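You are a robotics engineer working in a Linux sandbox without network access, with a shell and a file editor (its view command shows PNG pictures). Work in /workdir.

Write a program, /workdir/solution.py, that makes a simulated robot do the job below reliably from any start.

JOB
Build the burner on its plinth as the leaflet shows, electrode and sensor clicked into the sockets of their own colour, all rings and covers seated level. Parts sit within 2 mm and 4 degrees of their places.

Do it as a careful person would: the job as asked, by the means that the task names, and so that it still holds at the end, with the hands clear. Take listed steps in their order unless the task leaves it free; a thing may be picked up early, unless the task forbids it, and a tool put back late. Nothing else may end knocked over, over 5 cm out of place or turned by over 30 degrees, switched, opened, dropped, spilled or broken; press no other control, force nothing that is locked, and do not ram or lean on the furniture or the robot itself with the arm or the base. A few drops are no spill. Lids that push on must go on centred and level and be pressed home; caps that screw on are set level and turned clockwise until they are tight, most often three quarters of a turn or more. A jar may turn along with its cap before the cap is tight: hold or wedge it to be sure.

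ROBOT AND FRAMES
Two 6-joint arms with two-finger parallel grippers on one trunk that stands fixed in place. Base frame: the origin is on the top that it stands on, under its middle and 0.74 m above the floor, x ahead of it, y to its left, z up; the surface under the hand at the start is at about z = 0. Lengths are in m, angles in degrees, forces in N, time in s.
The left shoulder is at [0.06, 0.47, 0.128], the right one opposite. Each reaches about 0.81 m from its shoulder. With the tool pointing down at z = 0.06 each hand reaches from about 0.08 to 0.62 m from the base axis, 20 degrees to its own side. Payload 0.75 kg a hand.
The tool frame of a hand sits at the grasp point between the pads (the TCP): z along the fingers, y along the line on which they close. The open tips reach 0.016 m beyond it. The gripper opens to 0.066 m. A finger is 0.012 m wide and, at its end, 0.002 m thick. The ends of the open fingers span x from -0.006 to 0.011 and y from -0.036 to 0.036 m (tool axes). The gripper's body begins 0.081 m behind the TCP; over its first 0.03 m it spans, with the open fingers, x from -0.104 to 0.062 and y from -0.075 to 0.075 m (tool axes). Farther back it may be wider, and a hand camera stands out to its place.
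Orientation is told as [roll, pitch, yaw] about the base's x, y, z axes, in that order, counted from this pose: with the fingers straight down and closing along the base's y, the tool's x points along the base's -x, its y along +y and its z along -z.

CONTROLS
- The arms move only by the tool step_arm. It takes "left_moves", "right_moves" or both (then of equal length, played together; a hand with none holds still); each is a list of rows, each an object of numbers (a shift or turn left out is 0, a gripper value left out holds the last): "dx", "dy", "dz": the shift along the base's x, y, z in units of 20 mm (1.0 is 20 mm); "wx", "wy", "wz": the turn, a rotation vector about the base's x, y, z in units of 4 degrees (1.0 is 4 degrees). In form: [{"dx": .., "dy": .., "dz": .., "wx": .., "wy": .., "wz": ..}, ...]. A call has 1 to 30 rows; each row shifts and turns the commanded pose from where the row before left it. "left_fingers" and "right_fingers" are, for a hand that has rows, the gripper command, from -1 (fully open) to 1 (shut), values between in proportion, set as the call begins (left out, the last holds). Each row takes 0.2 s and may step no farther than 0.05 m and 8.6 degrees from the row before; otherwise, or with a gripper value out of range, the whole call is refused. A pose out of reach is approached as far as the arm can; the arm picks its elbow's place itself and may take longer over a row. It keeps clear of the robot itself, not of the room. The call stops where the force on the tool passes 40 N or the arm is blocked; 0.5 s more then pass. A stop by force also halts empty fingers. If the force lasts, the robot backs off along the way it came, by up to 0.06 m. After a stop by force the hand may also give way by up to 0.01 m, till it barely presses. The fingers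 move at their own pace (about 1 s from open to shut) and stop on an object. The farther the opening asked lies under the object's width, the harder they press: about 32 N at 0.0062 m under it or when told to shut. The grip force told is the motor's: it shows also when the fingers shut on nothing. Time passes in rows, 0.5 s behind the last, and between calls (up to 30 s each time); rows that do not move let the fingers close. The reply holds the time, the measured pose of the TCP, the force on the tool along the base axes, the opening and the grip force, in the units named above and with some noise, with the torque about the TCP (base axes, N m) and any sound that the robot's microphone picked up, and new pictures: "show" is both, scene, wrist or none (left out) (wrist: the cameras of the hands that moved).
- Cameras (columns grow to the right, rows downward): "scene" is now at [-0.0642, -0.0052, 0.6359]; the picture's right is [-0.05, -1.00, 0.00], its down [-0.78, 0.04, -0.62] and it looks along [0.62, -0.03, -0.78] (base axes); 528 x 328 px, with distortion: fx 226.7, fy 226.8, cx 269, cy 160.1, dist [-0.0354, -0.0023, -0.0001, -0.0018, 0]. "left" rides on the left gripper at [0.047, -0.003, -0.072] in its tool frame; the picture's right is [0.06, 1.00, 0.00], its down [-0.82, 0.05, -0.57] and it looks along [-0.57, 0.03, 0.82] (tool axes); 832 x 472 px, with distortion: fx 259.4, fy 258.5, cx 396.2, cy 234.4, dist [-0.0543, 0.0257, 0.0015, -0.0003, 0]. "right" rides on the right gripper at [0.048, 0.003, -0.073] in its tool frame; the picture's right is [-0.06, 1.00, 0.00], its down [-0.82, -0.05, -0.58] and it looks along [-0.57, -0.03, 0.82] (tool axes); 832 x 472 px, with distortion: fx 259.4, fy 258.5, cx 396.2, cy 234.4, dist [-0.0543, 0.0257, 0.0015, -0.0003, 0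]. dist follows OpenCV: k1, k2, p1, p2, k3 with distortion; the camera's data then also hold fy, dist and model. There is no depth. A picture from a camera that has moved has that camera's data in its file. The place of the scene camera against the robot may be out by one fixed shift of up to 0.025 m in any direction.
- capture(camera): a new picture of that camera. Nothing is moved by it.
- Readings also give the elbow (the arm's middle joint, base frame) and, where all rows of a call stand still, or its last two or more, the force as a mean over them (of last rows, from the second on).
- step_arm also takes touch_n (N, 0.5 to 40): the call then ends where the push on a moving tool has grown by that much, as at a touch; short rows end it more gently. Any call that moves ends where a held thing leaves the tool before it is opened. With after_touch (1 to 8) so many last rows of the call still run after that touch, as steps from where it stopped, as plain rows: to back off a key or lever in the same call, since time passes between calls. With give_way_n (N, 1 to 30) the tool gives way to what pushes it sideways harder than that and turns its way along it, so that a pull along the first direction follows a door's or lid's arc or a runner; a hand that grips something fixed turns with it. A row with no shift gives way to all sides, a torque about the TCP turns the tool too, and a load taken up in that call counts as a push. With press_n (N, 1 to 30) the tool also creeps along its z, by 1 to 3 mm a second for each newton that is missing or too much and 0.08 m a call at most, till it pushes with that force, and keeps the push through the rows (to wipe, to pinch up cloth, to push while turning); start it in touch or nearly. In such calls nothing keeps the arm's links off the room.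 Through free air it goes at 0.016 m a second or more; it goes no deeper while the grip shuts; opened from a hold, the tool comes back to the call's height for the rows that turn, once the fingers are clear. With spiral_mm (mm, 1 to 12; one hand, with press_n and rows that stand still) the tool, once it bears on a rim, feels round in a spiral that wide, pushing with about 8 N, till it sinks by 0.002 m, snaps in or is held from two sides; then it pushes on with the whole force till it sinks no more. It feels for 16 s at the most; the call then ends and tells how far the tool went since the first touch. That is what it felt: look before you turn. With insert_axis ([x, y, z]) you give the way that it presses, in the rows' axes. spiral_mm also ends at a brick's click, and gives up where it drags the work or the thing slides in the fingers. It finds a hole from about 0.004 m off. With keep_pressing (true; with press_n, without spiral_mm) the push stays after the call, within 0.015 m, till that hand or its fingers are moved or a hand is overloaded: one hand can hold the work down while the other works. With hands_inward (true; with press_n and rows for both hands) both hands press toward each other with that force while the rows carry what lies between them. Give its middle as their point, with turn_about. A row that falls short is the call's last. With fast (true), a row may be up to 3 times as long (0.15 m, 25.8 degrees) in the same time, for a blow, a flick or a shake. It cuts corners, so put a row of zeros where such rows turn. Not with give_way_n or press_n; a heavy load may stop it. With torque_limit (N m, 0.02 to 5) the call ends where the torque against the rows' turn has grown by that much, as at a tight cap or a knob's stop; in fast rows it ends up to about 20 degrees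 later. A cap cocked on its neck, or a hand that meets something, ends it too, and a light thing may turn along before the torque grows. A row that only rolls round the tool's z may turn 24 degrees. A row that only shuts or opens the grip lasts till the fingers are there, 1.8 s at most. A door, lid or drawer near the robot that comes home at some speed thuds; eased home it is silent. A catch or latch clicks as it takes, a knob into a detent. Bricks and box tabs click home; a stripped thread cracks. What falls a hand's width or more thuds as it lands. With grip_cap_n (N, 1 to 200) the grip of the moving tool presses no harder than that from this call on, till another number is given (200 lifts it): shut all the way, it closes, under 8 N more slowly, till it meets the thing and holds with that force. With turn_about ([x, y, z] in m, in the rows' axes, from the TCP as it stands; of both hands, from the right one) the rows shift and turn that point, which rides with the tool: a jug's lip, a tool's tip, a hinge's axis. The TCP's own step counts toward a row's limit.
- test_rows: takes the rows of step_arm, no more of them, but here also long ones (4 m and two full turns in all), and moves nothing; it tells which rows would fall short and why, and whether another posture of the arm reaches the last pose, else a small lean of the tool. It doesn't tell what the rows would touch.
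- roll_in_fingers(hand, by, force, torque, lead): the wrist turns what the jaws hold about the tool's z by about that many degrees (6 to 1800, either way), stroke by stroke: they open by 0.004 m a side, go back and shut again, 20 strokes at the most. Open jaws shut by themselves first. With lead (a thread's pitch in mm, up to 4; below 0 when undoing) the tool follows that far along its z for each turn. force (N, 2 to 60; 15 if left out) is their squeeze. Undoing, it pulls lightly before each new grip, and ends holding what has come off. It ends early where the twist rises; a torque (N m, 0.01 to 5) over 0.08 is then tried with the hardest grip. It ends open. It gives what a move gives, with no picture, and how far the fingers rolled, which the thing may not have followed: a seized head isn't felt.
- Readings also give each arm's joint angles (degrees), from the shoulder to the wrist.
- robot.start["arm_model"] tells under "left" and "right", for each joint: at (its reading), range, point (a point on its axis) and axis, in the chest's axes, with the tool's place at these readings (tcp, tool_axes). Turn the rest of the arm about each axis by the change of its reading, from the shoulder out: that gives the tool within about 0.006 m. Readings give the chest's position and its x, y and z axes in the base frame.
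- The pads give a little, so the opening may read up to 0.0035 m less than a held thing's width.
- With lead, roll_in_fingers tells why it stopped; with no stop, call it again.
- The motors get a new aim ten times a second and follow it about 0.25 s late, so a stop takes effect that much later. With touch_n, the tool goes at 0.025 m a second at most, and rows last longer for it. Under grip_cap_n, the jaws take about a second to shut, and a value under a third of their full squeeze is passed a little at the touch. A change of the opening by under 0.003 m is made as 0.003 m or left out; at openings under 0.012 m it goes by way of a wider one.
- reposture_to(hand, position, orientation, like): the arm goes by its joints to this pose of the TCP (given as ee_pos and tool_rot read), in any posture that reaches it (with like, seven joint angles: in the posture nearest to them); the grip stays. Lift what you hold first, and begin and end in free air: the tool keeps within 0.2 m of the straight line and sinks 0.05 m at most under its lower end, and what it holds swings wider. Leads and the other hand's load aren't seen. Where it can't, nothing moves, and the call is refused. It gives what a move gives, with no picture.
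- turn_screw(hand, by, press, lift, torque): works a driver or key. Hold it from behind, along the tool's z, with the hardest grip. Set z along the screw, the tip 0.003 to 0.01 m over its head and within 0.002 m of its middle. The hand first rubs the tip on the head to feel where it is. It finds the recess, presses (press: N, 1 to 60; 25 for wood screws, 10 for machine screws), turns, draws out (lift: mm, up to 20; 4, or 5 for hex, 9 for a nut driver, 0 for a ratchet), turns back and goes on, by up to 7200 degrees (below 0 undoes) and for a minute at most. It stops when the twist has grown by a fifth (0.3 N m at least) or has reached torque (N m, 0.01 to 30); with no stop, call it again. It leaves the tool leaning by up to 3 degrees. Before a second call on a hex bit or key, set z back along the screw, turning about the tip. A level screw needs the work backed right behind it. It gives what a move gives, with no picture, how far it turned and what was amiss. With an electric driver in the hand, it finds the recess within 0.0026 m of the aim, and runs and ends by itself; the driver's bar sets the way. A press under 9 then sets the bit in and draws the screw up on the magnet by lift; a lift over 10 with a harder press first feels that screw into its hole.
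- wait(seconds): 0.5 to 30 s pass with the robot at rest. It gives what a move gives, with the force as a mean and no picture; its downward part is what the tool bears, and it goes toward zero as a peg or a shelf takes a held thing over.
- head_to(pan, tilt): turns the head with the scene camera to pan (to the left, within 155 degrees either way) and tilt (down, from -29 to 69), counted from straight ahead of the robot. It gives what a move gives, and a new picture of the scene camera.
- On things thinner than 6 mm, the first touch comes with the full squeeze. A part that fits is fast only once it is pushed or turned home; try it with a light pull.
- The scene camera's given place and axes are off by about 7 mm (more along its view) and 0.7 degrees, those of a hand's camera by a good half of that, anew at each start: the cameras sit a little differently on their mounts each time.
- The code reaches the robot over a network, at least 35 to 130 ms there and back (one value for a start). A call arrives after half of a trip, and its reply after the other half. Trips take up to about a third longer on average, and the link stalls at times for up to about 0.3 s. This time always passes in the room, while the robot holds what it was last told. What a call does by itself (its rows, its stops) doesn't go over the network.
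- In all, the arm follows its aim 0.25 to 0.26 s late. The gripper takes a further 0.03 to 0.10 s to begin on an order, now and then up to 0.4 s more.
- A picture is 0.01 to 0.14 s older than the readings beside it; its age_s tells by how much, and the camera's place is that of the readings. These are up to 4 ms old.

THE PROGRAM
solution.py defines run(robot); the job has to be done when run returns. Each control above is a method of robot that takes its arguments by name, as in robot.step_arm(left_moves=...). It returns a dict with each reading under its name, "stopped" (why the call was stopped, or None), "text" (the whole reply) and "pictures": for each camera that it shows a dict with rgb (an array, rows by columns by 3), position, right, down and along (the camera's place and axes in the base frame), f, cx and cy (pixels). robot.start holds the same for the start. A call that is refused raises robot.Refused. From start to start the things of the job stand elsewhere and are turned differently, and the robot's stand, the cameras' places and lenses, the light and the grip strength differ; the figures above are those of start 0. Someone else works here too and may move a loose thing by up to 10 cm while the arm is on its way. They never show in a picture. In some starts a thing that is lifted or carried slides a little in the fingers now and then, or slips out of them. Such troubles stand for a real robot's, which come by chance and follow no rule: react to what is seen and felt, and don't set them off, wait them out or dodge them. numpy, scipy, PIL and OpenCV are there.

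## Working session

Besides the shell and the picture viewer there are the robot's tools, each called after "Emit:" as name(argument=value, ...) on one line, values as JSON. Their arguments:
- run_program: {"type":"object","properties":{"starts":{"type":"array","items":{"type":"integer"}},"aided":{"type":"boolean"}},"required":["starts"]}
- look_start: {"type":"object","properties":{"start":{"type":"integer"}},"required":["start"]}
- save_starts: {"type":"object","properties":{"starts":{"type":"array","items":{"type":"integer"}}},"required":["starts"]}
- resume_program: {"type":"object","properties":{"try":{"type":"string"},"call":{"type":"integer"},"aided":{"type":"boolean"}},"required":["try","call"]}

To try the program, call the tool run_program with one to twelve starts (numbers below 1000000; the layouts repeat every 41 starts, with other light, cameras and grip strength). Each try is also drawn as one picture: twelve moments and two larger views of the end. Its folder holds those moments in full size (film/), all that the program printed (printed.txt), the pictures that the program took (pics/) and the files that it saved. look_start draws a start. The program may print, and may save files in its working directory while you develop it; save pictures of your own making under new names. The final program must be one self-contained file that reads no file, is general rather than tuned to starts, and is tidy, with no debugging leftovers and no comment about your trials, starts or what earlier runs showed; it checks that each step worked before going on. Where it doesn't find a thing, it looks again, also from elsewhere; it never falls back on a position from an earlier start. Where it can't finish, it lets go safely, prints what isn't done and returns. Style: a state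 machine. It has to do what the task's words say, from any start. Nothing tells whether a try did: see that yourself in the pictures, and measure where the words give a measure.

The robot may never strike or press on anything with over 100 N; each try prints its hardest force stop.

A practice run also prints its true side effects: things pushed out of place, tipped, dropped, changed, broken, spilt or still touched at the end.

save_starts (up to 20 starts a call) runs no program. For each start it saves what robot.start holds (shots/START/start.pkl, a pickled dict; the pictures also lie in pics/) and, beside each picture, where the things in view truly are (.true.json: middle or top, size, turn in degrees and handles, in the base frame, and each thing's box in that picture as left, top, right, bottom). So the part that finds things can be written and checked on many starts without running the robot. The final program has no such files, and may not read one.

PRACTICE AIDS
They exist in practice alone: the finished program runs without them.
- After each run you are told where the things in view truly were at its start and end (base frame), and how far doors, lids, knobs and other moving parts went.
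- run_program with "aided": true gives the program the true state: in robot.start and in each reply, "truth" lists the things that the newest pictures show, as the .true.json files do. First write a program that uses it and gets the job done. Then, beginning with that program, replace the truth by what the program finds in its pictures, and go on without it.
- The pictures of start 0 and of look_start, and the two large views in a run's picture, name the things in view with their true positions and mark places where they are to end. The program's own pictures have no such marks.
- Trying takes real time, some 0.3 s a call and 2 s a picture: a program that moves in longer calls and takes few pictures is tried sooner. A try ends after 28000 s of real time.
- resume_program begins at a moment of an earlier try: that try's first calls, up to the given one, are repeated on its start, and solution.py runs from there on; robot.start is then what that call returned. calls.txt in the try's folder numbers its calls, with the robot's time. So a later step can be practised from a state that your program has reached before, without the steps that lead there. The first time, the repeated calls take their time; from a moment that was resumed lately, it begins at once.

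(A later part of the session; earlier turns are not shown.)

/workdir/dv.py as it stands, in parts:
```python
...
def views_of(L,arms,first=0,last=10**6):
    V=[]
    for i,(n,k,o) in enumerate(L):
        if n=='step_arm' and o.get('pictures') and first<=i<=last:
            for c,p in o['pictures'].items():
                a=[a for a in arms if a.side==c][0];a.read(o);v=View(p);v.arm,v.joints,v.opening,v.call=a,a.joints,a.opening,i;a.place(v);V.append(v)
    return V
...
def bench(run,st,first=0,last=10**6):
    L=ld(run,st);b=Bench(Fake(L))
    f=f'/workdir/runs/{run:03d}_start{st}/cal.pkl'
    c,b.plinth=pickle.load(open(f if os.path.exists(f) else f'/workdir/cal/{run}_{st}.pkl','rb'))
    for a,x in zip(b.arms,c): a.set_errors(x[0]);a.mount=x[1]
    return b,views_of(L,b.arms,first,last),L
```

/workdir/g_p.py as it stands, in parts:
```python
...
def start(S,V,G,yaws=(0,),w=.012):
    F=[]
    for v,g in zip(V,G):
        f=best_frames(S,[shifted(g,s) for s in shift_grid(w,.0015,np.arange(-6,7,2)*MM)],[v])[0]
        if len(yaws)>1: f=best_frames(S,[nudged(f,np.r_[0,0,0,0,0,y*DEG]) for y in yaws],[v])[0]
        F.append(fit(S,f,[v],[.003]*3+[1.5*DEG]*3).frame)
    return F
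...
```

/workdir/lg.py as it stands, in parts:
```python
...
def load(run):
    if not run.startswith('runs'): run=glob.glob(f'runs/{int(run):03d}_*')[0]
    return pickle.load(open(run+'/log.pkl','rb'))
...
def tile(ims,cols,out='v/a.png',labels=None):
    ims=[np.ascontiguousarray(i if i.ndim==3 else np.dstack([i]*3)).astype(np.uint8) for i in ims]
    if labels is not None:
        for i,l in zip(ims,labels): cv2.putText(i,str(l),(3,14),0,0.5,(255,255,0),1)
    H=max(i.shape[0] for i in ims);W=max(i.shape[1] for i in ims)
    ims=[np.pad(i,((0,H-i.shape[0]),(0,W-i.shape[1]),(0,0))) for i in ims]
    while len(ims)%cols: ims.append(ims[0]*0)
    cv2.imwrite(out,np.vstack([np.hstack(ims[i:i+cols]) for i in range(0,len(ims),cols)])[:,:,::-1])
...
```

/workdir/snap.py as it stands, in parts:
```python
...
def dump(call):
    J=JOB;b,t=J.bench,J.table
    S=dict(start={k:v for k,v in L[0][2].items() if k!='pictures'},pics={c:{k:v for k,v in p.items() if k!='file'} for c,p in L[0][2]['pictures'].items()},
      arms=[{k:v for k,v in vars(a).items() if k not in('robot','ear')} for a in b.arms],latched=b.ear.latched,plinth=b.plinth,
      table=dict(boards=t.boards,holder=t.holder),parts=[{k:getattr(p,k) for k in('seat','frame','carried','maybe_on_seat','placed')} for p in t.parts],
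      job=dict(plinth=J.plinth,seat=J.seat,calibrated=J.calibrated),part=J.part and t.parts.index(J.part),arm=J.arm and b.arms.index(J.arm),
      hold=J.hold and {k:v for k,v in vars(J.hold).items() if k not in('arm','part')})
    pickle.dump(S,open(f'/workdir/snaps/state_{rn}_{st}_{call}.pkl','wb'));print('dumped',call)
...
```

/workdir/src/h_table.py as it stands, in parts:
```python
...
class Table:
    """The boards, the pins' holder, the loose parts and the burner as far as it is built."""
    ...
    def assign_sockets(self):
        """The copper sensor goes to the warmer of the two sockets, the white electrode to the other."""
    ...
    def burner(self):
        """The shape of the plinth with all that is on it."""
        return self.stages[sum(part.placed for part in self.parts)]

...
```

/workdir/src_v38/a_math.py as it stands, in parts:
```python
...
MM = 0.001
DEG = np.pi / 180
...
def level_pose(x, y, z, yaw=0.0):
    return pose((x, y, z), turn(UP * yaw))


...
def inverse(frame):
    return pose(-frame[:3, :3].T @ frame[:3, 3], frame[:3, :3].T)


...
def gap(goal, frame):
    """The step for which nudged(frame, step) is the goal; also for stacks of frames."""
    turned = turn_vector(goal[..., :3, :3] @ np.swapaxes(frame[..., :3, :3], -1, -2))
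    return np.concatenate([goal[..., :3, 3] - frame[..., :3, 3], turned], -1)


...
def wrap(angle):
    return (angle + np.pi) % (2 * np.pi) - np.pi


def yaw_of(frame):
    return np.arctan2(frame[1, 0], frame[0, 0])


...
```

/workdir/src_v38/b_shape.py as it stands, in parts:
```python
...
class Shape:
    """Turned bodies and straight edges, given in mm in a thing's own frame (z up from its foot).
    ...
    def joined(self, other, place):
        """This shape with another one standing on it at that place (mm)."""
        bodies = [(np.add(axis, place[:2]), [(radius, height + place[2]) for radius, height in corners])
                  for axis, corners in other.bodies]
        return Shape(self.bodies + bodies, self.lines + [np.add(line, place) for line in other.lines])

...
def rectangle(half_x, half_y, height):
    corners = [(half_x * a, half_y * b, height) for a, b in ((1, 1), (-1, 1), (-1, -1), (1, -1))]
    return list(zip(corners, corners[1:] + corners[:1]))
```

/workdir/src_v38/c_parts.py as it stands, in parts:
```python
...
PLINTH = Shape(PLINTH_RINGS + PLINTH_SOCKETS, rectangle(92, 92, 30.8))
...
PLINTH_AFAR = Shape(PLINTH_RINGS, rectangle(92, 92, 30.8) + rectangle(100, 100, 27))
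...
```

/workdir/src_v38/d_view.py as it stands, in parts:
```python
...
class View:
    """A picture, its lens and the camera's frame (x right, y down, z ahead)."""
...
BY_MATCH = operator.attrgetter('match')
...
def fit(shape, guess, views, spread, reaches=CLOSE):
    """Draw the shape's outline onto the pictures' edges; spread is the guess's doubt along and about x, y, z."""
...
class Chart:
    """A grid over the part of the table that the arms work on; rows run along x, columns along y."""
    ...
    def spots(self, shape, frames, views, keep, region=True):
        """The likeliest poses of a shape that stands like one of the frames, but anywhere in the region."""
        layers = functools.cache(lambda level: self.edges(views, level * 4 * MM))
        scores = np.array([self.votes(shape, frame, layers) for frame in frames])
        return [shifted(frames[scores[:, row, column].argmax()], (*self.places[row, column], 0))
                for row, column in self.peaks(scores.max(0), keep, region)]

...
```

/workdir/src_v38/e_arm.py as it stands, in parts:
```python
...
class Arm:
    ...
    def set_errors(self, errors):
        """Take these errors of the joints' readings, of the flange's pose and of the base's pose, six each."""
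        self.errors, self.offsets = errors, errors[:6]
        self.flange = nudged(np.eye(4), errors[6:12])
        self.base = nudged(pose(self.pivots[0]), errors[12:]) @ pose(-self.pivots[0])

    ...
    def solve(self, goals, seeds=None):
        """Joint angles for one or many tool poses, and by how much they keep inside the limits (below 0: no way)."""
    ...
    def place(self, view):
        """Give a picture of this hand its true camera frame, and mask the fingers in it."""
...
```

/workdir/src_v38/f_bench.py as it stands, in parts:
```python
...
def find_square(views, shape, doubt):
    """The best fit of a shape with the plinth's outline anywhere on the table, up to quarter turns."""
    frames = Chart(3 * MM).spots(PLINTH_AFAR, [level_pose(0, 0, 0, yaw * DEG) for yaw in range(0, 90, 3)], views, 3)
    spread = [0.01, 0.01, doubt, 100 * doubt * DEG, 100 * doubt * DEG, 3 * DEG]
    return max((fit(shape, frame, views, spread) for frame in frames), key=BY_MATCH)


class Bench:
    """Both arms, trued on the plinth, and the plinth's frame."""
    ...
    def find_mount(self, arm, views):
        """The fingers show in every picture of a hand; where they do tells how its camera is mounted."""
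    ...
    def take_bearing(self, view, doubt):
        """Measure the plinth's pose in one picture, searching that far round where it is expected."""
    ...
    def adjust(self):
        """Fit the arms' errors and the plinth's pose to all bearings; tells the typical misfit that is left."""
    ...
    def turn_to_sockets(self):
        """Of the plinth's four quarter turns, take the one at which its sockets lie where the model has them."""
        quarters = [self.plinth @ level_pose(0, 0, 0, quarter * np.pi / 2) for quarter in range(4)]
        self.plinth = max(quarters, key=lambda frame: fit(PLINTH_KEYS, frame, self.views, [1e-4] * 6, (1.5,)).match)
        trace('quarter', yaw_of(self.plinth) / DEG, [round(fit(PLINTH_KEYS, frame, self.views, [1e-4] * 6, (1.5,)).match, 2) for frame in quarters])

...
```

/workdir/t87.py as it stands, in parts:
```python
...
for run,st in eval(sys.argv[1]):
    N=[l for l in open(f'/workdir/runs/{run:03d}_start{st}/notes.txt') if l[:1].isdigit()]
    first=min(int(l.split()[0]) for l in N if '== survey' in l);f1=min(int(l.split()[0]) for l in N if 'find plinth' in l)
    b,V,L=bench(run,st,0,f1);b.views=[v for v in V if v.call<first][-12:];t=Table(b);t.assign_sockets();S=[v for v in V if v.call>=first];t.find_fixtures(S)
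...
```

```bash
cd /workdir; for s in 039_start160 039_start166 037_start151; do echo == $s; grep -v "s test_rows$\|s step_arm$\|s head_to$" runs/$s/calls.txt | head; cat runs/$s/printed.txt; ls runs/$s/film | head -20 | tr '\n' ' '; done; grep -h '!!' runs/03[0-6]_*/notes.txt | cut -c1-330 | head -30; grep -l "stopped on its way" runs/03[0-6]_*/notes.txt
```

```text
== 039_start160
spoked head: the arm was stopped on its way
black ring: the arm was stopped on its way
black ring: the plinth was not found
black ring: the plinth was not found
black ring: the plinth was not found
The burner is built.
00_0s.png 01_32s.png 02_72s.png 03_109s.png 04_181s.png 05_253s.png 06_351s.png 07_509s.png 08_700s.png 09_819s.png 10_968s.png 11_1096s.png == 039_start166
black ring: the arm was stopped on its way
black ring: the plinth was moved
brass crown: the arm was stopped on its way
The burner is built.
00_0s.png 01_32s.png 02_65s.png 03_103s.png 04_172s.png 05_215s.png 06_300s.png 07_372s.png 08_513s.png 09_716s.png 10_802s.png 11_906s.png == 037_start151
spoked head: the arm was stopped on its way
The burner is built.
00_0s.png 01_36s.png 02_65s.png 03_99s.png 04_145s.png 05_203s.png 06_251s.png 07_347s.png 08_430s.png 09_629s.png 10_737s.png 11_849s.png 439 723.1 !! None ["right hand out of reach, approached as far as the arm can: row 2 (row 2: the arm would meet the robot's body; short by 0.01 m and 3.0 degrees)"]
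692 1234.8 !! stopped in row 3 (right hand): the force on the tool passed its limit at 44 N (the readings are from after the stop); the commanded pose is now the measured one []
315 530.0 !! None ["right hand out of reach, approached as far as the arm can: row 1 (row 1: the arm would meet the robot's body; short by 0.005 m and 1.0 degrees)"]
453 870.5 !! None ["right hand out of reach, approached as far as the arm can: row 2 (row 2: the arm would meet the robot's body; short by 0.006 m and 2.0 degrees)"]
149 272.9 !! stopped in row 7 (right hand): the held thing left the tool; the commanded pose is now the measured one []
252 479.6 !! stopped in row 9 (right hand): the held thing left the tool; the commanded pose is now the measured one []
302 579.0 !! stopped in row 7 (left hand): the held thing left the tool; the commanded pose is now the measured one []
430 826.0 !! stopped in row 6 (left hand): the held thing left the tool; the commanded pose is now the measured one []
203 380.2 !! None ["right hand out of reach, approached as far as the arm can: row 1 (row 1: the arm would meet the robot's body; short by 0.006 m and 1.0 degrees)"]
254 479.1 !! stopped in row 8 (left hand): the held thing left the tool; the commanded pose is now the measured one []
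184 341.0 !! stopped in row 8 (right hand): the held thing left the tool; the commanded pose is now the measured one []
421 819.0 !! stopped in row 7 (right hand): the force on the tool passed its limit at 40 N (the readings are from after the stop); the commanded pose is now the measured one []
481 667.3 !! stopped in row 5 (right hand): the held thing left the tool; the commanded pose is now the measured one []
217 323.1 !! None ["left hand out of reach, approached as far as the arm can: row 6 (row 6: the arm would meet the robot's body; short by 0.004 m and 1.0 degrees)"]
539 883.2 !! stopped in row 4 (right hand): the force on the tool passed its limit at 41 N (the readings are from after the stop); the commanded pose is now the measured one []
551 897.3 !! stopped in row 3 (right hand): the force on the tool passed its limit at 42 N (the readings are from after the stop); the commanded pose is now the measured one []
560 908.8 !! stopped in row 4 (right hand): the force on the tool passed its limit at 42 N (the readings are from after the stop); the commanded pose is now the measured one []
570 920.9 !! stopped in row 2 (right hand): the force on the tool passed its limit at 42 N (the readings are from after the stop); the commanded pose is now the measured one []
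833 1416.0 !! None ["left hand out of reach, approached as far as the arm can: row 2 (row 2: the arm would meet the robot's body; short by 0.005 m and 1.0 degrees)"]
13 19.7 !! None ["left hand out of reach, approached as far as the arm can: row 5 (row 5: the arm would meet the robot's body; short by 0.003 m and 1.0 degrees)"]
41 66.3 !! None ["right hand out of reach, approached as far as the arm can: row 14 (row 14: the arm would meet the robot's body; short by 0.003 m and 1.0 degrees)"]
300 422.7 !! stopped in row 1 (left hand): the force on the tool passed its limit at 40 N (the readings are from after the stop); the commanded pose is now the measured one []
328 507.7 !! stopped in row 10 (left hand): the held thing left the tool; the commanded pose is now the measured one []
346 482.1 !! stopped in row 7 (left hand): the held thing left the tool; the commanded pose is now the measured one []
569 793.3 !! None ["right hand out of reach, approached as far as the arm can: row 8 (row 8: the arm would meet the robot's body; short by 0.006 m and 2.0 degrees)"]
764 1078.7 !! stopped in row 5 (left hand): the force on the tool passed its limit at 40 N (the readings are from after the stop); the commanded pose is now the measured one []
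766 1081.5 !! None ['left hand out of reach, approached as far as the arm can: row 3 (row 3: the arm is stretched; short by 0.004 m and 0.0 degrees)']
220 319.2 !! None ["left hand out of reach, approached as far as the arm can: row 6 (row 6: the arm would meet the robot's body; short by 0.004 m and 1.0 degrees)"]
296 532.4 !! None ["right hand out of reach, approached as far as the arm can: row 8 (row 8: the arm would meet the robot's body; short by 0.004 m and 2.0 degrees)"]
321 471.5 !! stopped in row 13 (left hand): the held thing left the tool; the commanded pose is now the measured one []
runs/030_start71/notes.txt
runs/030_start76/notes.txt
runs/030_start78/notes.txt
runs/030_start79/notes.txt
runs/030_start81/notes.txt
runs/030_start82/notes.txt
runs/031_start90/notes.txt
runs/034_start112/notes.txt
runs/035_start128/notes.txt
runs/036_start132/notes.txt
runs/036_start136/notes.txt
runs/036_start137/notes.txt
```

View /workdir/runs/039_start160/film.png

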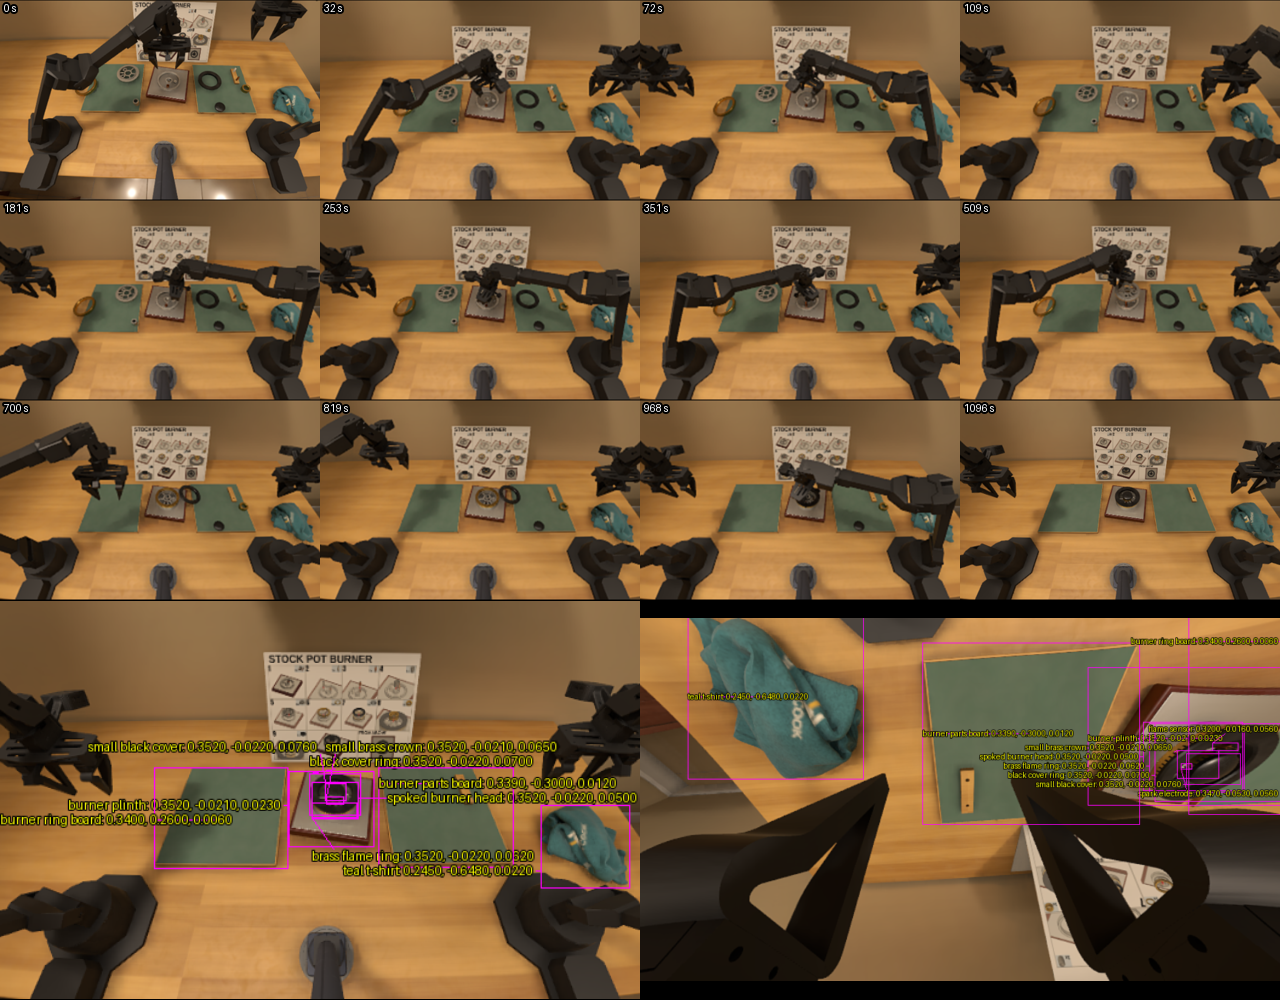

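```bash
cd /workdir && grep -H "find plinth" runs/03[0-8]_*/notes.txt | awk '{print $5, $0}' | sort -n | cut -c1-140 | head -24; grep -c "" /dev/null; grep -H "find plinth" runs/03[0-8]_*/notes.txt | wc -l; grep -H "plinth was not found" runs/03[0-8]_*/notes.txt; ls runs/039_start160/pics | grep png | sed -n '88,175p' | tr '\n' ' '; cat runs/039_start160/pics/$(ls runs/039_start160/pics | grep json | sed -n 120p); python3 - <<'E'
import cv2,numpy as np
ims=[cv2.imread(f'/workdir/runs/{r}/film/{n}.png') for r,n in (('039_start160','07_509s'),('039_start160','08_700s'),('039_start166','09_716s'),('039_start166','10_802s'),('039_start166','11_906s'),('039_start163','11_921s'))]
ims=[cv2.resize(i,(792,492)) for i in ims]
cv2.imwrite('/tmp/a.png',np.vstack([np.hstack(ims[:2]),np.hstack(ims[2:4]),np.hstack(ims[4:])]))
E
```

```text
 runs/032_start71/notes.txt:120 204.9 find plinth
 runs/032_start71/notes.txt:183 287.8 find plinth
 runs/032_start71/notes.txt:248 374.3 find plinth
 runs/032_start74/notes.txt:125 206.6 find plinth
 runs/032_start74/notes.txt:190 291.2 find plinth
 runs/032_start74/notes.txt:265 387.8 find plinth
 runs/032_start75/notes.txt:126 212.1 find plinth
 runs/032_start75/notes.txt:192 299.6 find plinth
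 runs/032_start75/notes.txt:266 391.5 find plinth
 runs/032_start76/notes.txt:123 208.5 find plinth
 runs/032_start76/notes.txt:187 289.7 find plinth
 runs/032_start76/notes.txt:258 380.4 find plinth
 runs/032_start77/notes.txt:119 200.9 find plinth
 runs/032_start77/notes.txt:183 285.4 find plinth
 runs/032_start77/notes.txt:250 372.1 find plinth
 runs/032_start78/notes.txt:120 204.8 find plinth
 runs/032_start78/notes.txt:184 288.4 find plinth
 runs/032_start78/notes.txt:258 380.4 find plinth
 runs/032_start79/notes.txt:123 205.3 find plinth
 runs/032_start79/notes.txt:187 290.8 find plinth
 runs/032_start79/notes.txt:256 382.3 find plinth
 runs/032_start81/notes.txt:123 208.7 find plinth
 runs/032_start81/notes.txt:190 293.9 find plinth
 runs/032_start81/notes.txt:256 380.4 find plinth
0
422
419_left.png 422_left.png 433_left.png 436_left.png 443_left.png 447_left.png 450_left.png 457_left.png 460_left.png 465_right.png 468_right.png 472_right.png 474_right.png 482_right.png 489_left.png 492_left.png 495_left.png 499_left.png 504_right.png 507_right.png 510_right.png 513_right.png 518_left.png 521_left.png 524_left.png 527_left.png 530_left.png 534_left.png 537_left.png 540_left.png 545_right.png 548_right.png 551_right.png 554_right.png 557_right.png 560_right.png 563_right.png 566_right.png 572_left.png 575_left.png 578_left.png 581_left.png 584_left.png 587_left.png 590_left.png 593_left.png 598_right.png 601_right.png 604_right.png 608_right.png 611_right.png 614_right.png 617_right.png 620_right.png 625_left.png 628_left.png 631_left.png 634_left.png 637_left.png 640_left.png 643_left.png 647_left.png 652_right.png 655_right.png 658_right.png 661_right.png 664_right.png 667_right.png 670_right.png 673_right.png 677_right.png 680_right.png 683_right.png 686_right.png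 689_right.png 693_right.png 695_right.png 701_right.png 704_right.png 709_right.png 712_right.png 715_right.png 726_right.png 729_right.png 733_right.png 736_right.png 739_right.png 741_right.png {"position": [0.2814, -0.2948, 0.3251], "right": [0.0601, 0.9981, -0.0076], "down": [0.8165, -0.0449, 0.5755], "along": [0.5741, -0.0408, -0.8178], "f": 259.4, "cx": 396.2, "cy": 234.4, "fy": 258.5, "dist": [-0.0543, 0.0257, 0.0015, -0.0003, 0], "model": "radial", "age_s": 0.037}
```

View /tmp/a.png

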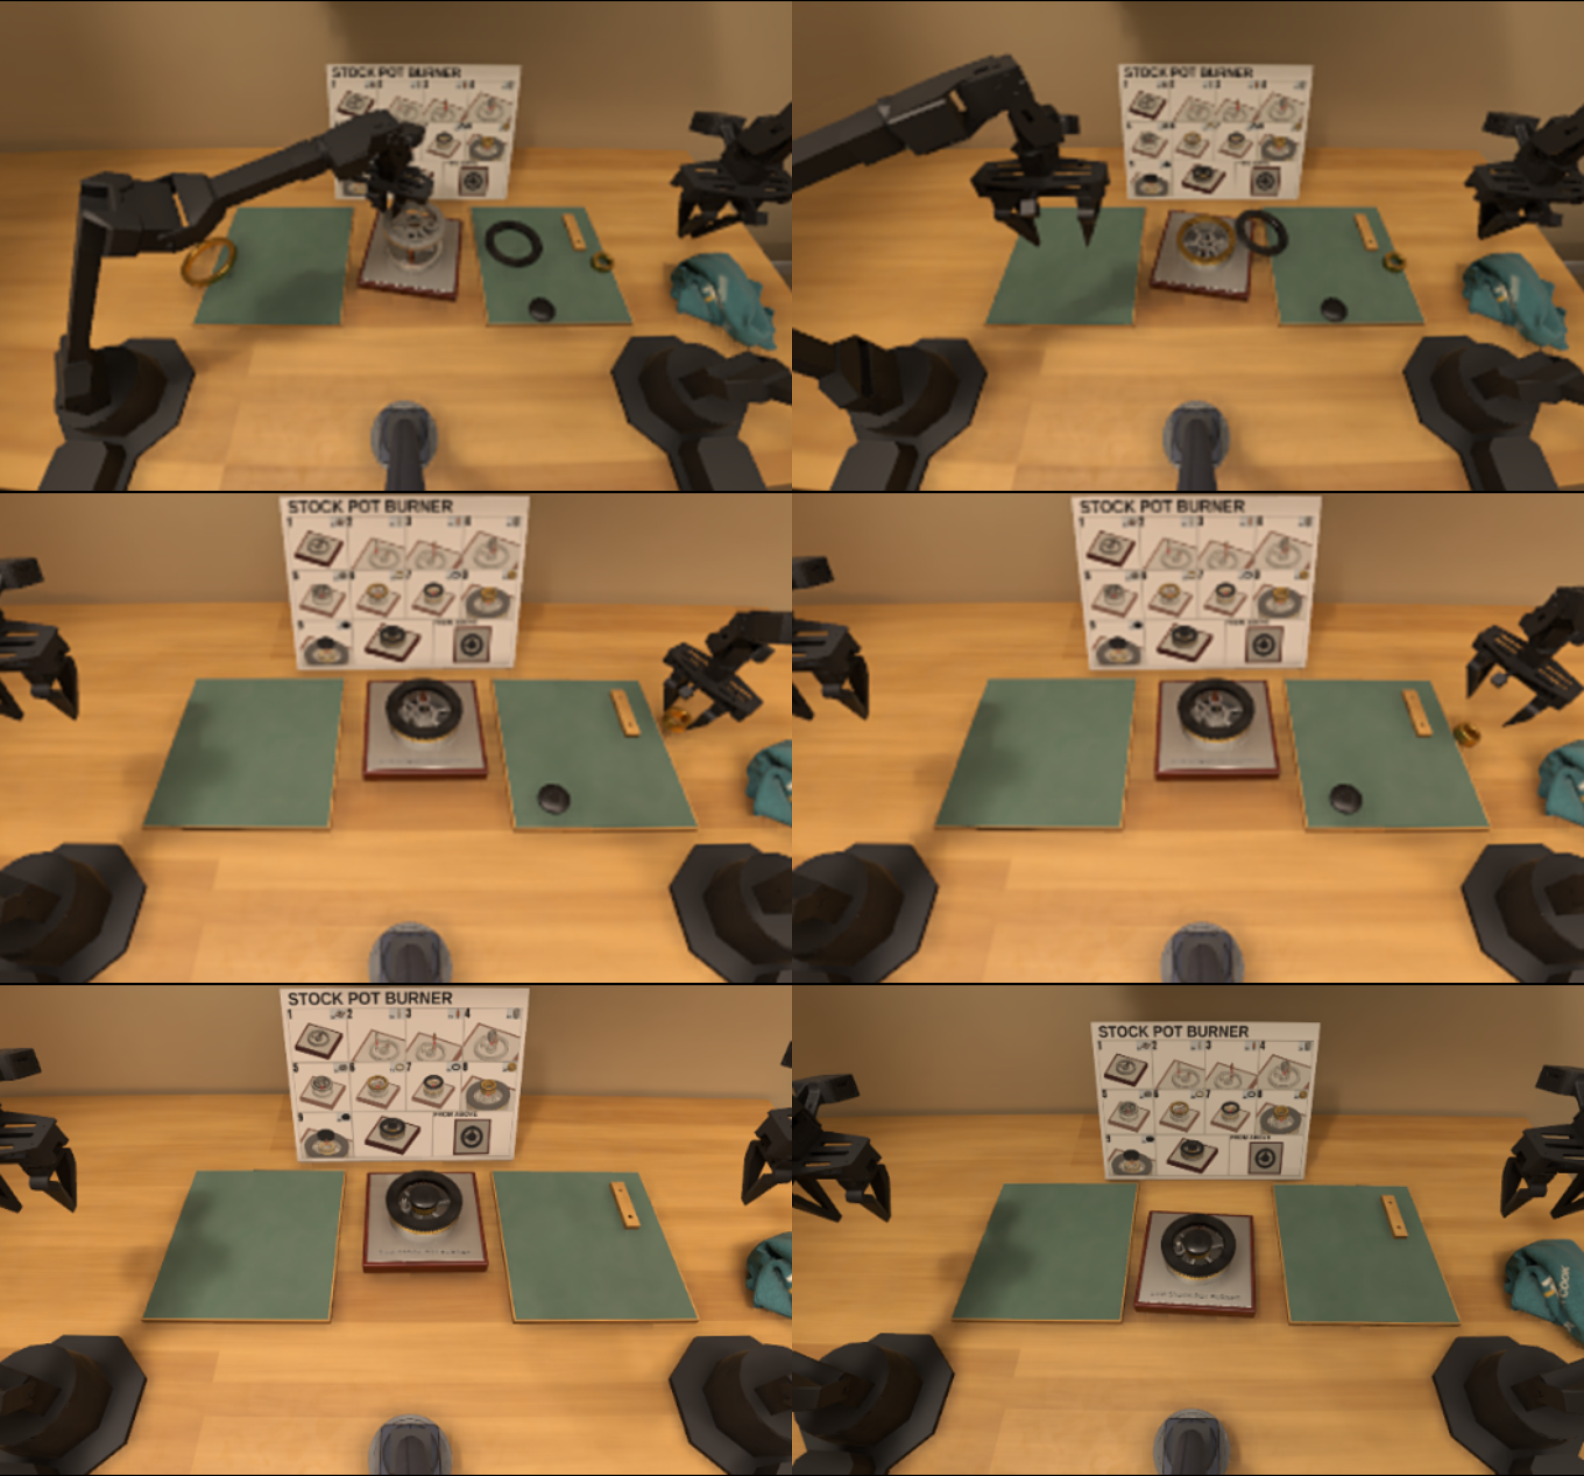

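```bash
cd /workdir && grep -H "find plinth 0" runs/03[0-8]_*/notes.txt | awk '{print $5, $0}' | sort -n | cut -c1-140 | head -24; grep -H "find plinth 0" runs/03[0-8]_*/notes.txt | wc -l; sed -n 1,10p src/f_bench.py; sed -n 44,58p src/h_table.py
cat > t88.py <<'E'
# plinth search on the plain pictures of a final run (cameras as read, roughly trued on the known plinth)
from dv import *
d='/workdir/runs/039_start160/pics/'
def V(n):
    p=json.load(open(d+n+'.json'));p['rgb']=cv2.imread(d+n+'.png')[:,:,::-1].copy();return View(p)
names='489_left 492_left 495_left 499_left 504_right 507_right 510_right 513_right'.split()
tile([V(n).image[::-1,::-1][100:,100:-100] for n in names],3,out='/tmp/a.png',labels=names)
E
python3 t88.py
```

```text
0.24 runs/035_start130/notes.txt:312 444.9 find plinth 0.24 [-46.7  37.7   0.4][-0.35 -0.97  0.98]
0.29 runs/035_start123/notes.txt:485 652.5 find plinth 0.29 [-0.8  0.2 -0.2][ 0.19  0.41 -0.25]
0.32 runs/035_start129/notes.txt:285 410.0 find plinth 0.32 [ 27.1 -73.3   0.8][-0.2  -0.05  5.56]
0.33 runs/035_start131/notes.txt:564 773.8 find plinth 0.33 [-0.8 -0.3 -0.2][-0.01  0.18 -0.12]
0.35 runs/036_start132/notes.txt:1098 1686.5 find plinth 0.35 [-0.1 -0.5 -0. ][-0.06 -0.03 -0.26]
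0.35 runs/036_start132/notes.txt:1239 1906.1 find plinth 0.35 [ 0.2  0.4 -0.1][ 0.08 -0.13  0.07]
0.35 runs/036_start132/notes.txt:1317 2049.1 find plinth 0.35 [-0.1 -0.5 -0. ][0.13 0.25 0.04]
0.35 runs/036_start132/notes.txt:1384 2173.3 find plinth 0.35 [0.  0.1 0. ][0.08 0.18 0.02]
0.36 runs/036_start132/notes.txt:1171 1818.5 find plinth 0.36 [-0.  -0.2 -0.1][-0.1  -0.15 -0.04]
0.36 runs/036_start132/notes.txt:846 1234.4 find plinth 0.36 [-0.4  1.5 -0.2][-0.06  0.23 -0.09]
0.36 runs/036_start132/notes.txt:922 1380.6 find plinth 0.36 [ 0.  -0.2 -0.3][-0.1   0.13 -0.02]
0.37 runs/036_start132/notes.txt:1016 1533.7 find plinth 0.37 [-0.1  0.1 -0.3][ 0.12  0.03 -0.02]
0.38 runs/036_start135/notes.txt:568 882.8 find plinth 0.38 [-0.8  1.7 -1.2][ 0.14  0.17 -0.25]
0.41 runs/035_start120/notes.txt:818 1137.1 find plinth 0.41 [-1.7  1.4  0.4][0.   0.37 1.53]
0.41 runs/035_start128/notes.txt:671 1009.6 find plinth 0.41 [ 0.4 -0.9 -0.9][ 0.12  0.31 -0.  ]
0.41 runs/035_start128/notes.txt:732 1105.0 find plinth 0.41 [-0.4  0.3 -0.9][ 0.14  0.58 -0.01]
0.41 runs/035_start128/notes.txt:852 1293.3 find plinth 0.41 [-0.3  0.2 -1. ][0.19 0.48 0.03]
0.41 runs/036_start132/notes.txt:596 845.5 find plinth 0.41 [-0.   0.2  0. ][ 0.09  0.01 -0.02]
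0.41 runs/036_start132/notes.txt:763 1084.9 find plinth 0.41 [-0.2 -0.  -0.1][ 0.14  0.   -0.05]
0.41 runs/036_start136/notes.txt:613 972.1 find plinth 0.41 [0.3 0.  0.4][ 0.26 -0.1  -0.12]
0.42 runs/032_start82/notes.txt:74 117.0 find plinth 0.42 [0.5 1.6 0.2][ 0.35 -0.   -0.22]
0.42 runs/035_start128/notes.txt:1026 1565.1 find plinth 0.42 [ 0.4 -0.3 -0.8][ 0.13  0.26 -0.04]
0.42 runs/035_start128/notes.txt:350 503.3 find plinth 0.42 [-0.9  0.7 -1. ][ 0.16  0.52 -0.02]
0.42 runs/035_start128/notes.txt:793 1200.2 find plinth 0.42 [ 0.5 -0.3 -1. ][ 0.13  0.19 -0.03]
395


# ---------------------------------------------------------------- finding the plinth and truing the arms on it

def find_square(views, shape, doubt):
    """The best fit of a shape with the plinth's outline anywhere on the table, up to quarter turns."""
    frames = Chart(3 * MM).spots(PLINTH_AFAR, [level_pose(0, 0, 0, yaw * DEG) for yaw in range(0, 90, 3)], views, 3)
    spread = [0.01, 0.01, doubt, 100 * doubt * DEG, 100 * doubt * DEG, 3 * DEG]
    return max((fit(shape, frame, views, spread) for frame in frames), key=BY_MATCH)

        """The pictures with the holder and the burner as things that hide loose parts."""
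        return [view.behind((HOLDER_TOP, self.holder), (self.burner(), self.bench.plinth)) for view in views]

    def find_plinth(self, views):
        """Find the plinth anew; of its quarter turns, the one nearest to what it had is taken."""
        bench = self.bench
        frame = find_square(views, PLINTH_AFAR, MM).frame
        quarters = np.round(wrap(yaw_of(bench.plinth) - yaw_of(frame)) / (np.pi / 2))
        frame = level_pose(*frame[:2, 3], 0, yaw_of(frame) + quarters * np.pi / 2)
        seen = fit(self.burner(), frame, views, [3 * MM, 3 * MM, MM, 0.3 * DEG, 0.3 * DEG, 2 * DEG])
        trace('find plinth', round(seen.match, 2), fmt(gap(seen.frame, bench.plinth)))
        if seen.match < 0.2:
            raise Trouble('the plinth was not found')
        bench.plinth = level_pose(*seen.frame[:2, 3], 0, yaw_of(seen.frame))
```

View /tmp/a.png

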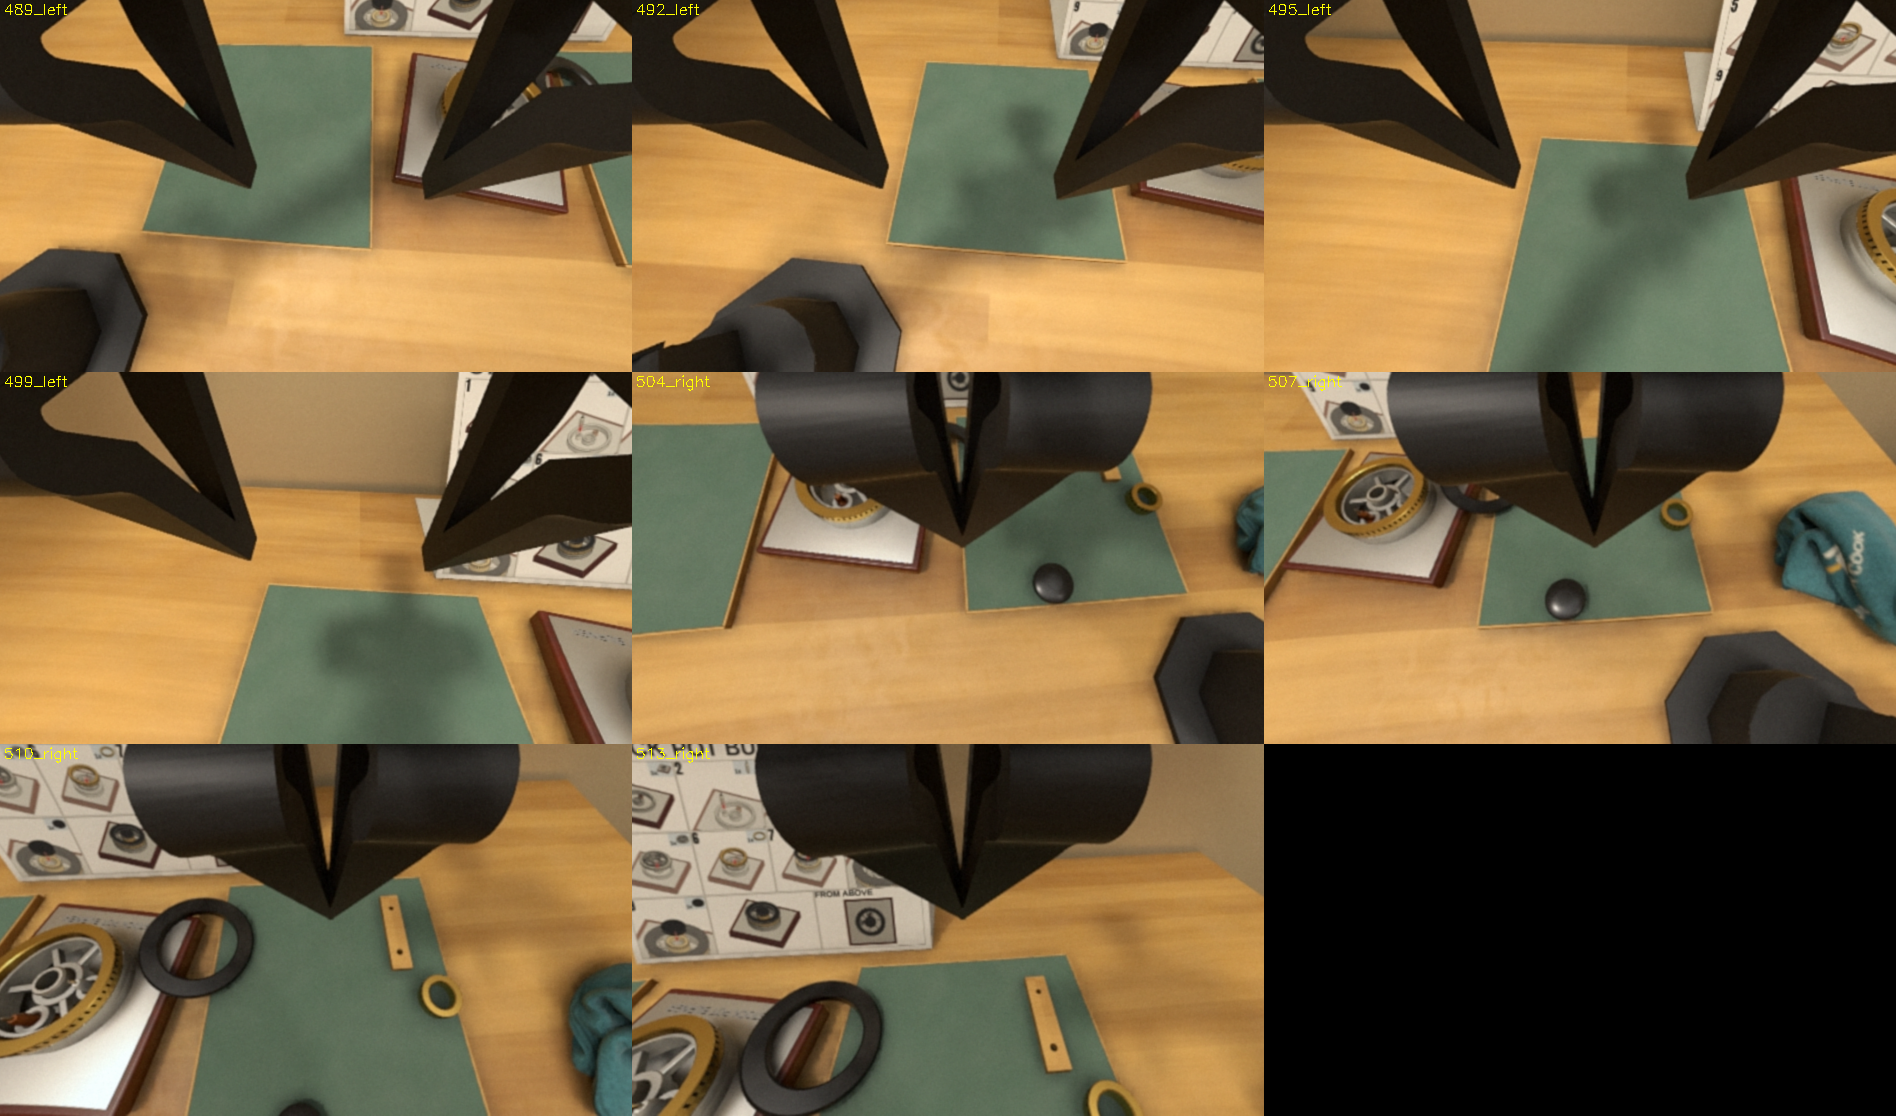

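Emit:
save_starts(starts=[160])

```text
shots/160: start.pkl, pics/000_scene.true.json, pics/000_right.true.json, pics/000_left.true.json
```

```bash
cd /workdir && cat > t88.py <<'E'
# rebuild the calibration of a final run from its pictures
from dv import *
d='/workdir/runs/039_start160/pics/'
class R: start=pickle.load(open('/workdir/shots/160/start.pkl','rb'))
b=Bench(R);A={a.side:a for a in b.arms}
names=sorted((f[:-4] for f in os.listdir(d) if f.endswith('.png') and 'scene' not in f and not f.startswith('000')),key=lambda n:int(n.split('_')[0]))
def raw(n):
    p=json.load(open(d+n+'.json'));p['rgb']=cv2.imread(d+n+'.png')[:,:,::-1].copy();v=View(p);a=A[n.split('_')[1]]
    e=a.errors;a.set_errors(np.zeros(18));v.joints=a.solve(v.frame@inverse(a.nominal_mount))[0];a.set_errors(e)
    v.arm,v.call=a,int(n.split('_')[0]);v.opening=0.0 if a.side=='right' and 480<v.call<674 else 0.066;a.place(v);return v
if not os.path.exists('/tmp/cal160.pkl'):
    b.plinth=level_pose(0.352,-0.021,0,80*DEG)
    for a,ns in zip(b.arms,(names[:6],names[6:12])):
        print(ns)
        for part,doubt in ((ns[:2],0.06),(ns[2:],0.025)):
            b.views+=[raw(n) for n in part];own=[v for v in b.views if v.arm is a];b.find_mount(a,own)
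            for v in own:
                if v not in b.bearings: b.take_bearing(v,doubt)
            print(b.adjust(),len(b.bearings))
    b.turn_to_sockets();t=Table(b);t.assign_sockets()
    pickle.dump(([(a.errors,a.mount) for a in b.arms],b.plinth,[p.seat for p in t.parts]),open('/tmp/cal160.pkl','wb'))
c,b.plinth,seats=pickle.load(open('/tmp/cal160.pkl','rb'))
for a,x in zip(b.arms,c): a.set_errors(x[0]);a.mount=x[1]
t=Table(b);t.stages=[PLINTH]
for j,(p,s) in enumerate(zip(t.parts,seats)): p.seat=s;p.placed=j<5;t.stages.append(t.stages[-1].joined(p.shape,s/MM))
P=b.plinth.copy();print(P[:3,3],yaw_of(P)/DEG)
SETS=[[raw(n) for n in names if lo<=int(n.split('_')[0])<=hi] for lo,hi in ((489,513),(518,566),(572,620),(625,673))]
if __name__=='__main__':
  for S in SETS:
    for f in Chart(3*MM).spots(PLINTH_AFAR,[level_pose(0,0,0,y*DEG) for y in range(0,90,3)],S,5):
        s=fit(PLINTH_AFAR,f,S,[0.01,0.01,MM,.1*DEG,.1*DEG,3*DEG]);print('  spot',f[:2,3]*1000,round(yaw_of(f)/DEG),round(s.match,2),s.frame[:2,3]*1000)
    print(len(S),'last known',round(fit(t.burner(),P,S,[3*MM,3*MM,MM,.3*DEG,.3*DEG,2*DEG]).match,2))
E
sleep 3; time python3 t88.py
```

```text
['010_left', '013_left', '017_left', '021_left', '025_left', '028_left']
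0.00013582948614942878 2
0.0001552194521950367 6
['037_right', '040_right', '044_right', '048_right', '052_right', '055_right']
0.0001242083764986956 8
0.00017186010953122634 12
[ 0.35 -0.02  0.  ] 80.36674361619515
  spot [358.  -6.] 84 0.21 [358.09  -5.2 ]
  spot [ 388. -168.] 36 0.14 [ 387.55 -166.32]
  spot [586. -24.] 0 0.17 [587.77 -23.25]
  spot [  79. -447.] 39 0.06 [  77.5  -446.95]
  spot [ 550. -168.] 63 0.17 [ 551.24 -166.63]
8 last known 0.46
  spot [358.  -3.] 84 0.18 [357.81  -3.5 ]
  spot [ 67. 489.] 9 0.07 [ 66.38 487.67]
  spot [ 388. -168.] 33 0.14 [ 387.97 -167.8 ]
  spot [  76. -447.] 45 0.08 [  74.89 -448.15]
  spot [ 79. 447.] 48 0.09 [ 78.48 449.62]
16 last known 0.46
  spot [358.  -6.] 84 0.2 [358.11  -6.78]
  spot [586. -24.] 0 0.17 [586.58 -23.18]
  spot [  76. -447.] 39 0.06 [  75.12 -447.85]
  spot [ 79. 447.] 48 0.09 [ 78.54 447.29]
  spot [ 388. -165.] 33 0.13 [ 387.69 -164.77]
16 last known 0.46
  spot [358.  -3.] 84 0.18 [357.84  -3.89]
  spot [ 67. 489.] 9 0.07 [ 66.72 487.53]
  spot [ 388. -168.] 33 0.13 [ 387.94 -168.01]
  spot [  76. -447.] 45 0.08 [  75.27 -448.43]
  spot [ 79. 447.] 42 0.08 [ 78.15 447.98]
16 last known 0.45
real	0m26.750s
user	0m25.986s
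sys	0m0.949s
```

```bash
cd /workdir && cat > t89.py <<'E'
from dv import *
import re
def compare(t,S,tag):
    b=t.bench;P=b.plinth.copy();burner=t.burner();spread=[3*MM,3*MM,MM,.3*DEG,.3*DEG,2*DEG]
    t0=time.time();f=find_square(S,PLINTH_AFAR,MM).frame
    q=np.round(wrap(yaw_of(P)-yaw_of(f))/(np.pi/2));old=fit(burner,level_pose(*f[:2,3],0,yaw_of(f)+q*np.pi/2),S,spread);t1=time.time()
    wide=burner.joined(Shape(lines=rectangle(100,100,27)),(0,0,0))
    F=Chart(3*MM).spots(wide,[level_pose(0,0,0,yaw_of(P)+y*DEG) for y in range(-45,45,3)],S,3);t2=time.time()
    N=[fit(burner,f,S,spread) for f in F];last=fit(burner,P,S,spread);best=max(N+[last,old],key=BY_MATCH)
    print(tag,len(S),'k',sum(p.placed for p in t.parts),f'old {old.match:.2f} new',[round(float(n.match),2) for n in N],f'last {last.match:.2f}','moved',np.round(gap(best.frame,P)[:2]/MM),f't {t1-t0:.1f} {t2-t1:.1f}',flush=True)
    b.plinth=level_pose(*best.frame[:2,3],0,yaw_of(best.frame))
for run,st in eval(sys.argv[1]):
    if run==39:
        import t88
        for S in t88.SETS: compare(t88.t,S,160)
        continue
    N=[l for l in open(f'/workdir/runs/{run:03d}_start{st}/notes.txt') if l[:1].isdigit()]
    first=min(int(l.split()[0]) for l in N if '== survey' in l)
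    b,V,L=bench(run,st,0,first);b.views=V[-12:];t=Table(b);t.assign_sockets();k=0;names=[p.name for p in t.parts];n=0
    for l in N:
        m=re.match(r'(\d+) \S+ == survey (.*)',l)
        if m: a=int(m.group(1));k=names.index(m.group(2)) if m.group(2) in names else 0
        m=re.match(r'(\d+) \S+ find plinth 0',l)
        if m and n<6:
            n+=1
            for j,p in enumerate(t.parts): p.placed=j<k
            compare(t,views_of(L,b.arms,a+1,int(m.group(1))),st)
E
(timeout 200 python3 t89.py "[(39,160),(35,130),(35,123),(35,120),(35,121),(36,135)]" > o1.txt 2>&1 &  timeout 200 python3 t89.py "[(35,129),(35,131),(36,132),(35,122),(35,124),(35,126)]" > o2.txt 2>&1; wait); cat o1.txt o2.txt
```

```text
[ 0.35 -0.02  0.  ] 80.36674361619515
160 8 k 5 old 0.18 new [0.46, 0.13, 0.05] last 0.46 moved [-1.  0.] t 2.3 6.5
160 16 k 5 old 0.17 new [0.46, 0.13, 0.06] last 0.46 moved [-0. -0.] t 3.1 7.8
160 16 k 5 old 0.19 new [0.46, 0.12, 0.07] last 0.46 moved [0. 0.] t 3.4 8.1
160 16 k 5 old 0.17 new [0.45, 0.13, 0.06] last 0.45 moved [-0. -0.] t 3.3 8.1
130 8 k 0 old 0.63 new [0.63, 0.14, 0.1] last 0.63 moved [-1.  0.] t 2.2 2.7
130 4 k 3 old 0.24 new [0.65, 0.08, 0.2] last 0.65 moved [0. 0.] t 1.8 6.5
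130 4 k 5 old 0.55 new [0.55, 0.05, 0.04] last 0.55 moved [ 0. -1.] t 2.0 6.4
130 8 k 6 old 0.50 new [0.5, 0.2, 0.03] last 0.50 moved [-0.  1.] t 2.7 7.1
130 8 k 7 old 0.48 new [0.48, 0.23, 0.05] last 0.48 moved [-0.  0.] t 2.9 7.6
123 8 k 0 old 0.43 new [0.43, 0.13, 0.16] last 0.43 moved [-1. -0.] t 2.2 2.7
123 4 k 0 old 0.52 new [0.51, 0.14, 0.16] last 0.52 moved [ 3. -1.] t 1.8 2.5
123 4 k 3 old 0.64 new [0.64, 0.09, 0.11] last 0.64 moved [-3.  1.] t 1.8 6.6
123 8 k 5 old 0.29 new [0.29, 0.16, 0.06] last 0.29 moved [-0. -0.] t 2.5 7.2
120 8 k 0 old 0.55 new [0.55, 0.14, 0.18] last 0.54 moved [-1.  0.] t 2.3 2.8
120 4 k 1 old 0.64 new [0.64, 0.19, 0.14] last 0.64 moved [-0. -1.] t 1.8 6.1
120 4 k 6 old 0.56 new [0.56, 0.19, 0.08] last 0.56 moved [ 0. -1.] t 2.0 6.2
120 8 k 7 old 0.46 new [0.46, 0.23, 0.08] last 0.46 moved [0. 1.] t 2.4 6.9
120 16 k 7 old 0.45 new [0.45, 0.05, 0.04] last 0.45 moved [0. 0.] t 4.1 8.4
129 8 k 0 old 0.56 new [0.56, 0.17, 0.09] last 0.57 moved [-1. -0.] t 2.1 2.6
129 4 k 3 old 0.32 new [0.65, 0.09, 0.23] last 0.65 moved [-0.  0.] t 1.7 6.3
129 4 k 5 old 0.49 new [0.49, 0.05, 0.2] last 0.48 moved [ 2. -2.] t 2.1 6.3
129 8 k 7 old 0.46 new [0.46, 0.23, 0.1] last 0.46 moved [-1. -1.] t 2.7 6.8
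131 8 k 0 old 0.48 new [0.49, 0.09, 0.16] last 0.48 moved [-0.  0.] t 2.2 2.8
131 4 k 3 old 0.57 new [0.57, 0.1, 0.14] last 0.57 moved [-0. -0.] t 1.9 6.7
131 4 k 6 old 0.49 new [0.49, 0.19, 0.08] last 0.49 moved [ 1. -0.] t 1.9 6.4
131 8 k 7 old 0.33 new [0.33, 0.16, 0.18] last 0.33 moved [-2. -0.] t 2.5 7.2
132 8 k 0 old 0.54 new [0.54, 0.15, 0.11] last 0.54 moved [-1.  0.] t 2.2 2.8
132 8 k 4 old 0.44 new [0.44, 0.09, 0.16] last 0.44 moved [-0. -0.] t 2.3 6.7
132 8 k 6 old 0.42 new [0.42, 0.18, 0.17] last 0.42 moved [ 0. -0.] t 2.4 7.0
132 16 k 6 old 0.41 new [0.41, 0.17, 0.07] last 0.41 moved [-0.  0.] t 4.0 8.1
132 8 k 7 old 0.42 new [0.42, 0.17, 0.16] last 0.42 moved [ 0. -0.] t 2.4 7.0
132 16 k 7 old 0.41 new [0.41, 0.04, 0.16] last 0.41 moved [-0. -0.] t 4.4 8.5
122 8 k 0 old 0.60 new [0.6, 0.17, 0.12] last 0.60 moved [-1. -0.] t 2.1 2.8
122 16 k 0 old 0.56 new [0.56, 0.15, 0.13] last 0.56 moved [-0.  0.] t 2.8 3.2
122 8 k 4 old 0.48 new [0.49, 0.09, 0.08] last 0.48 moved [0. 0.] t 2.4 6.8
122 16 k 4 old 0.49 new [0.49, 0.06, 0.05] last 0.49 moved [ 0. -0.] t 3.4 8.1
```

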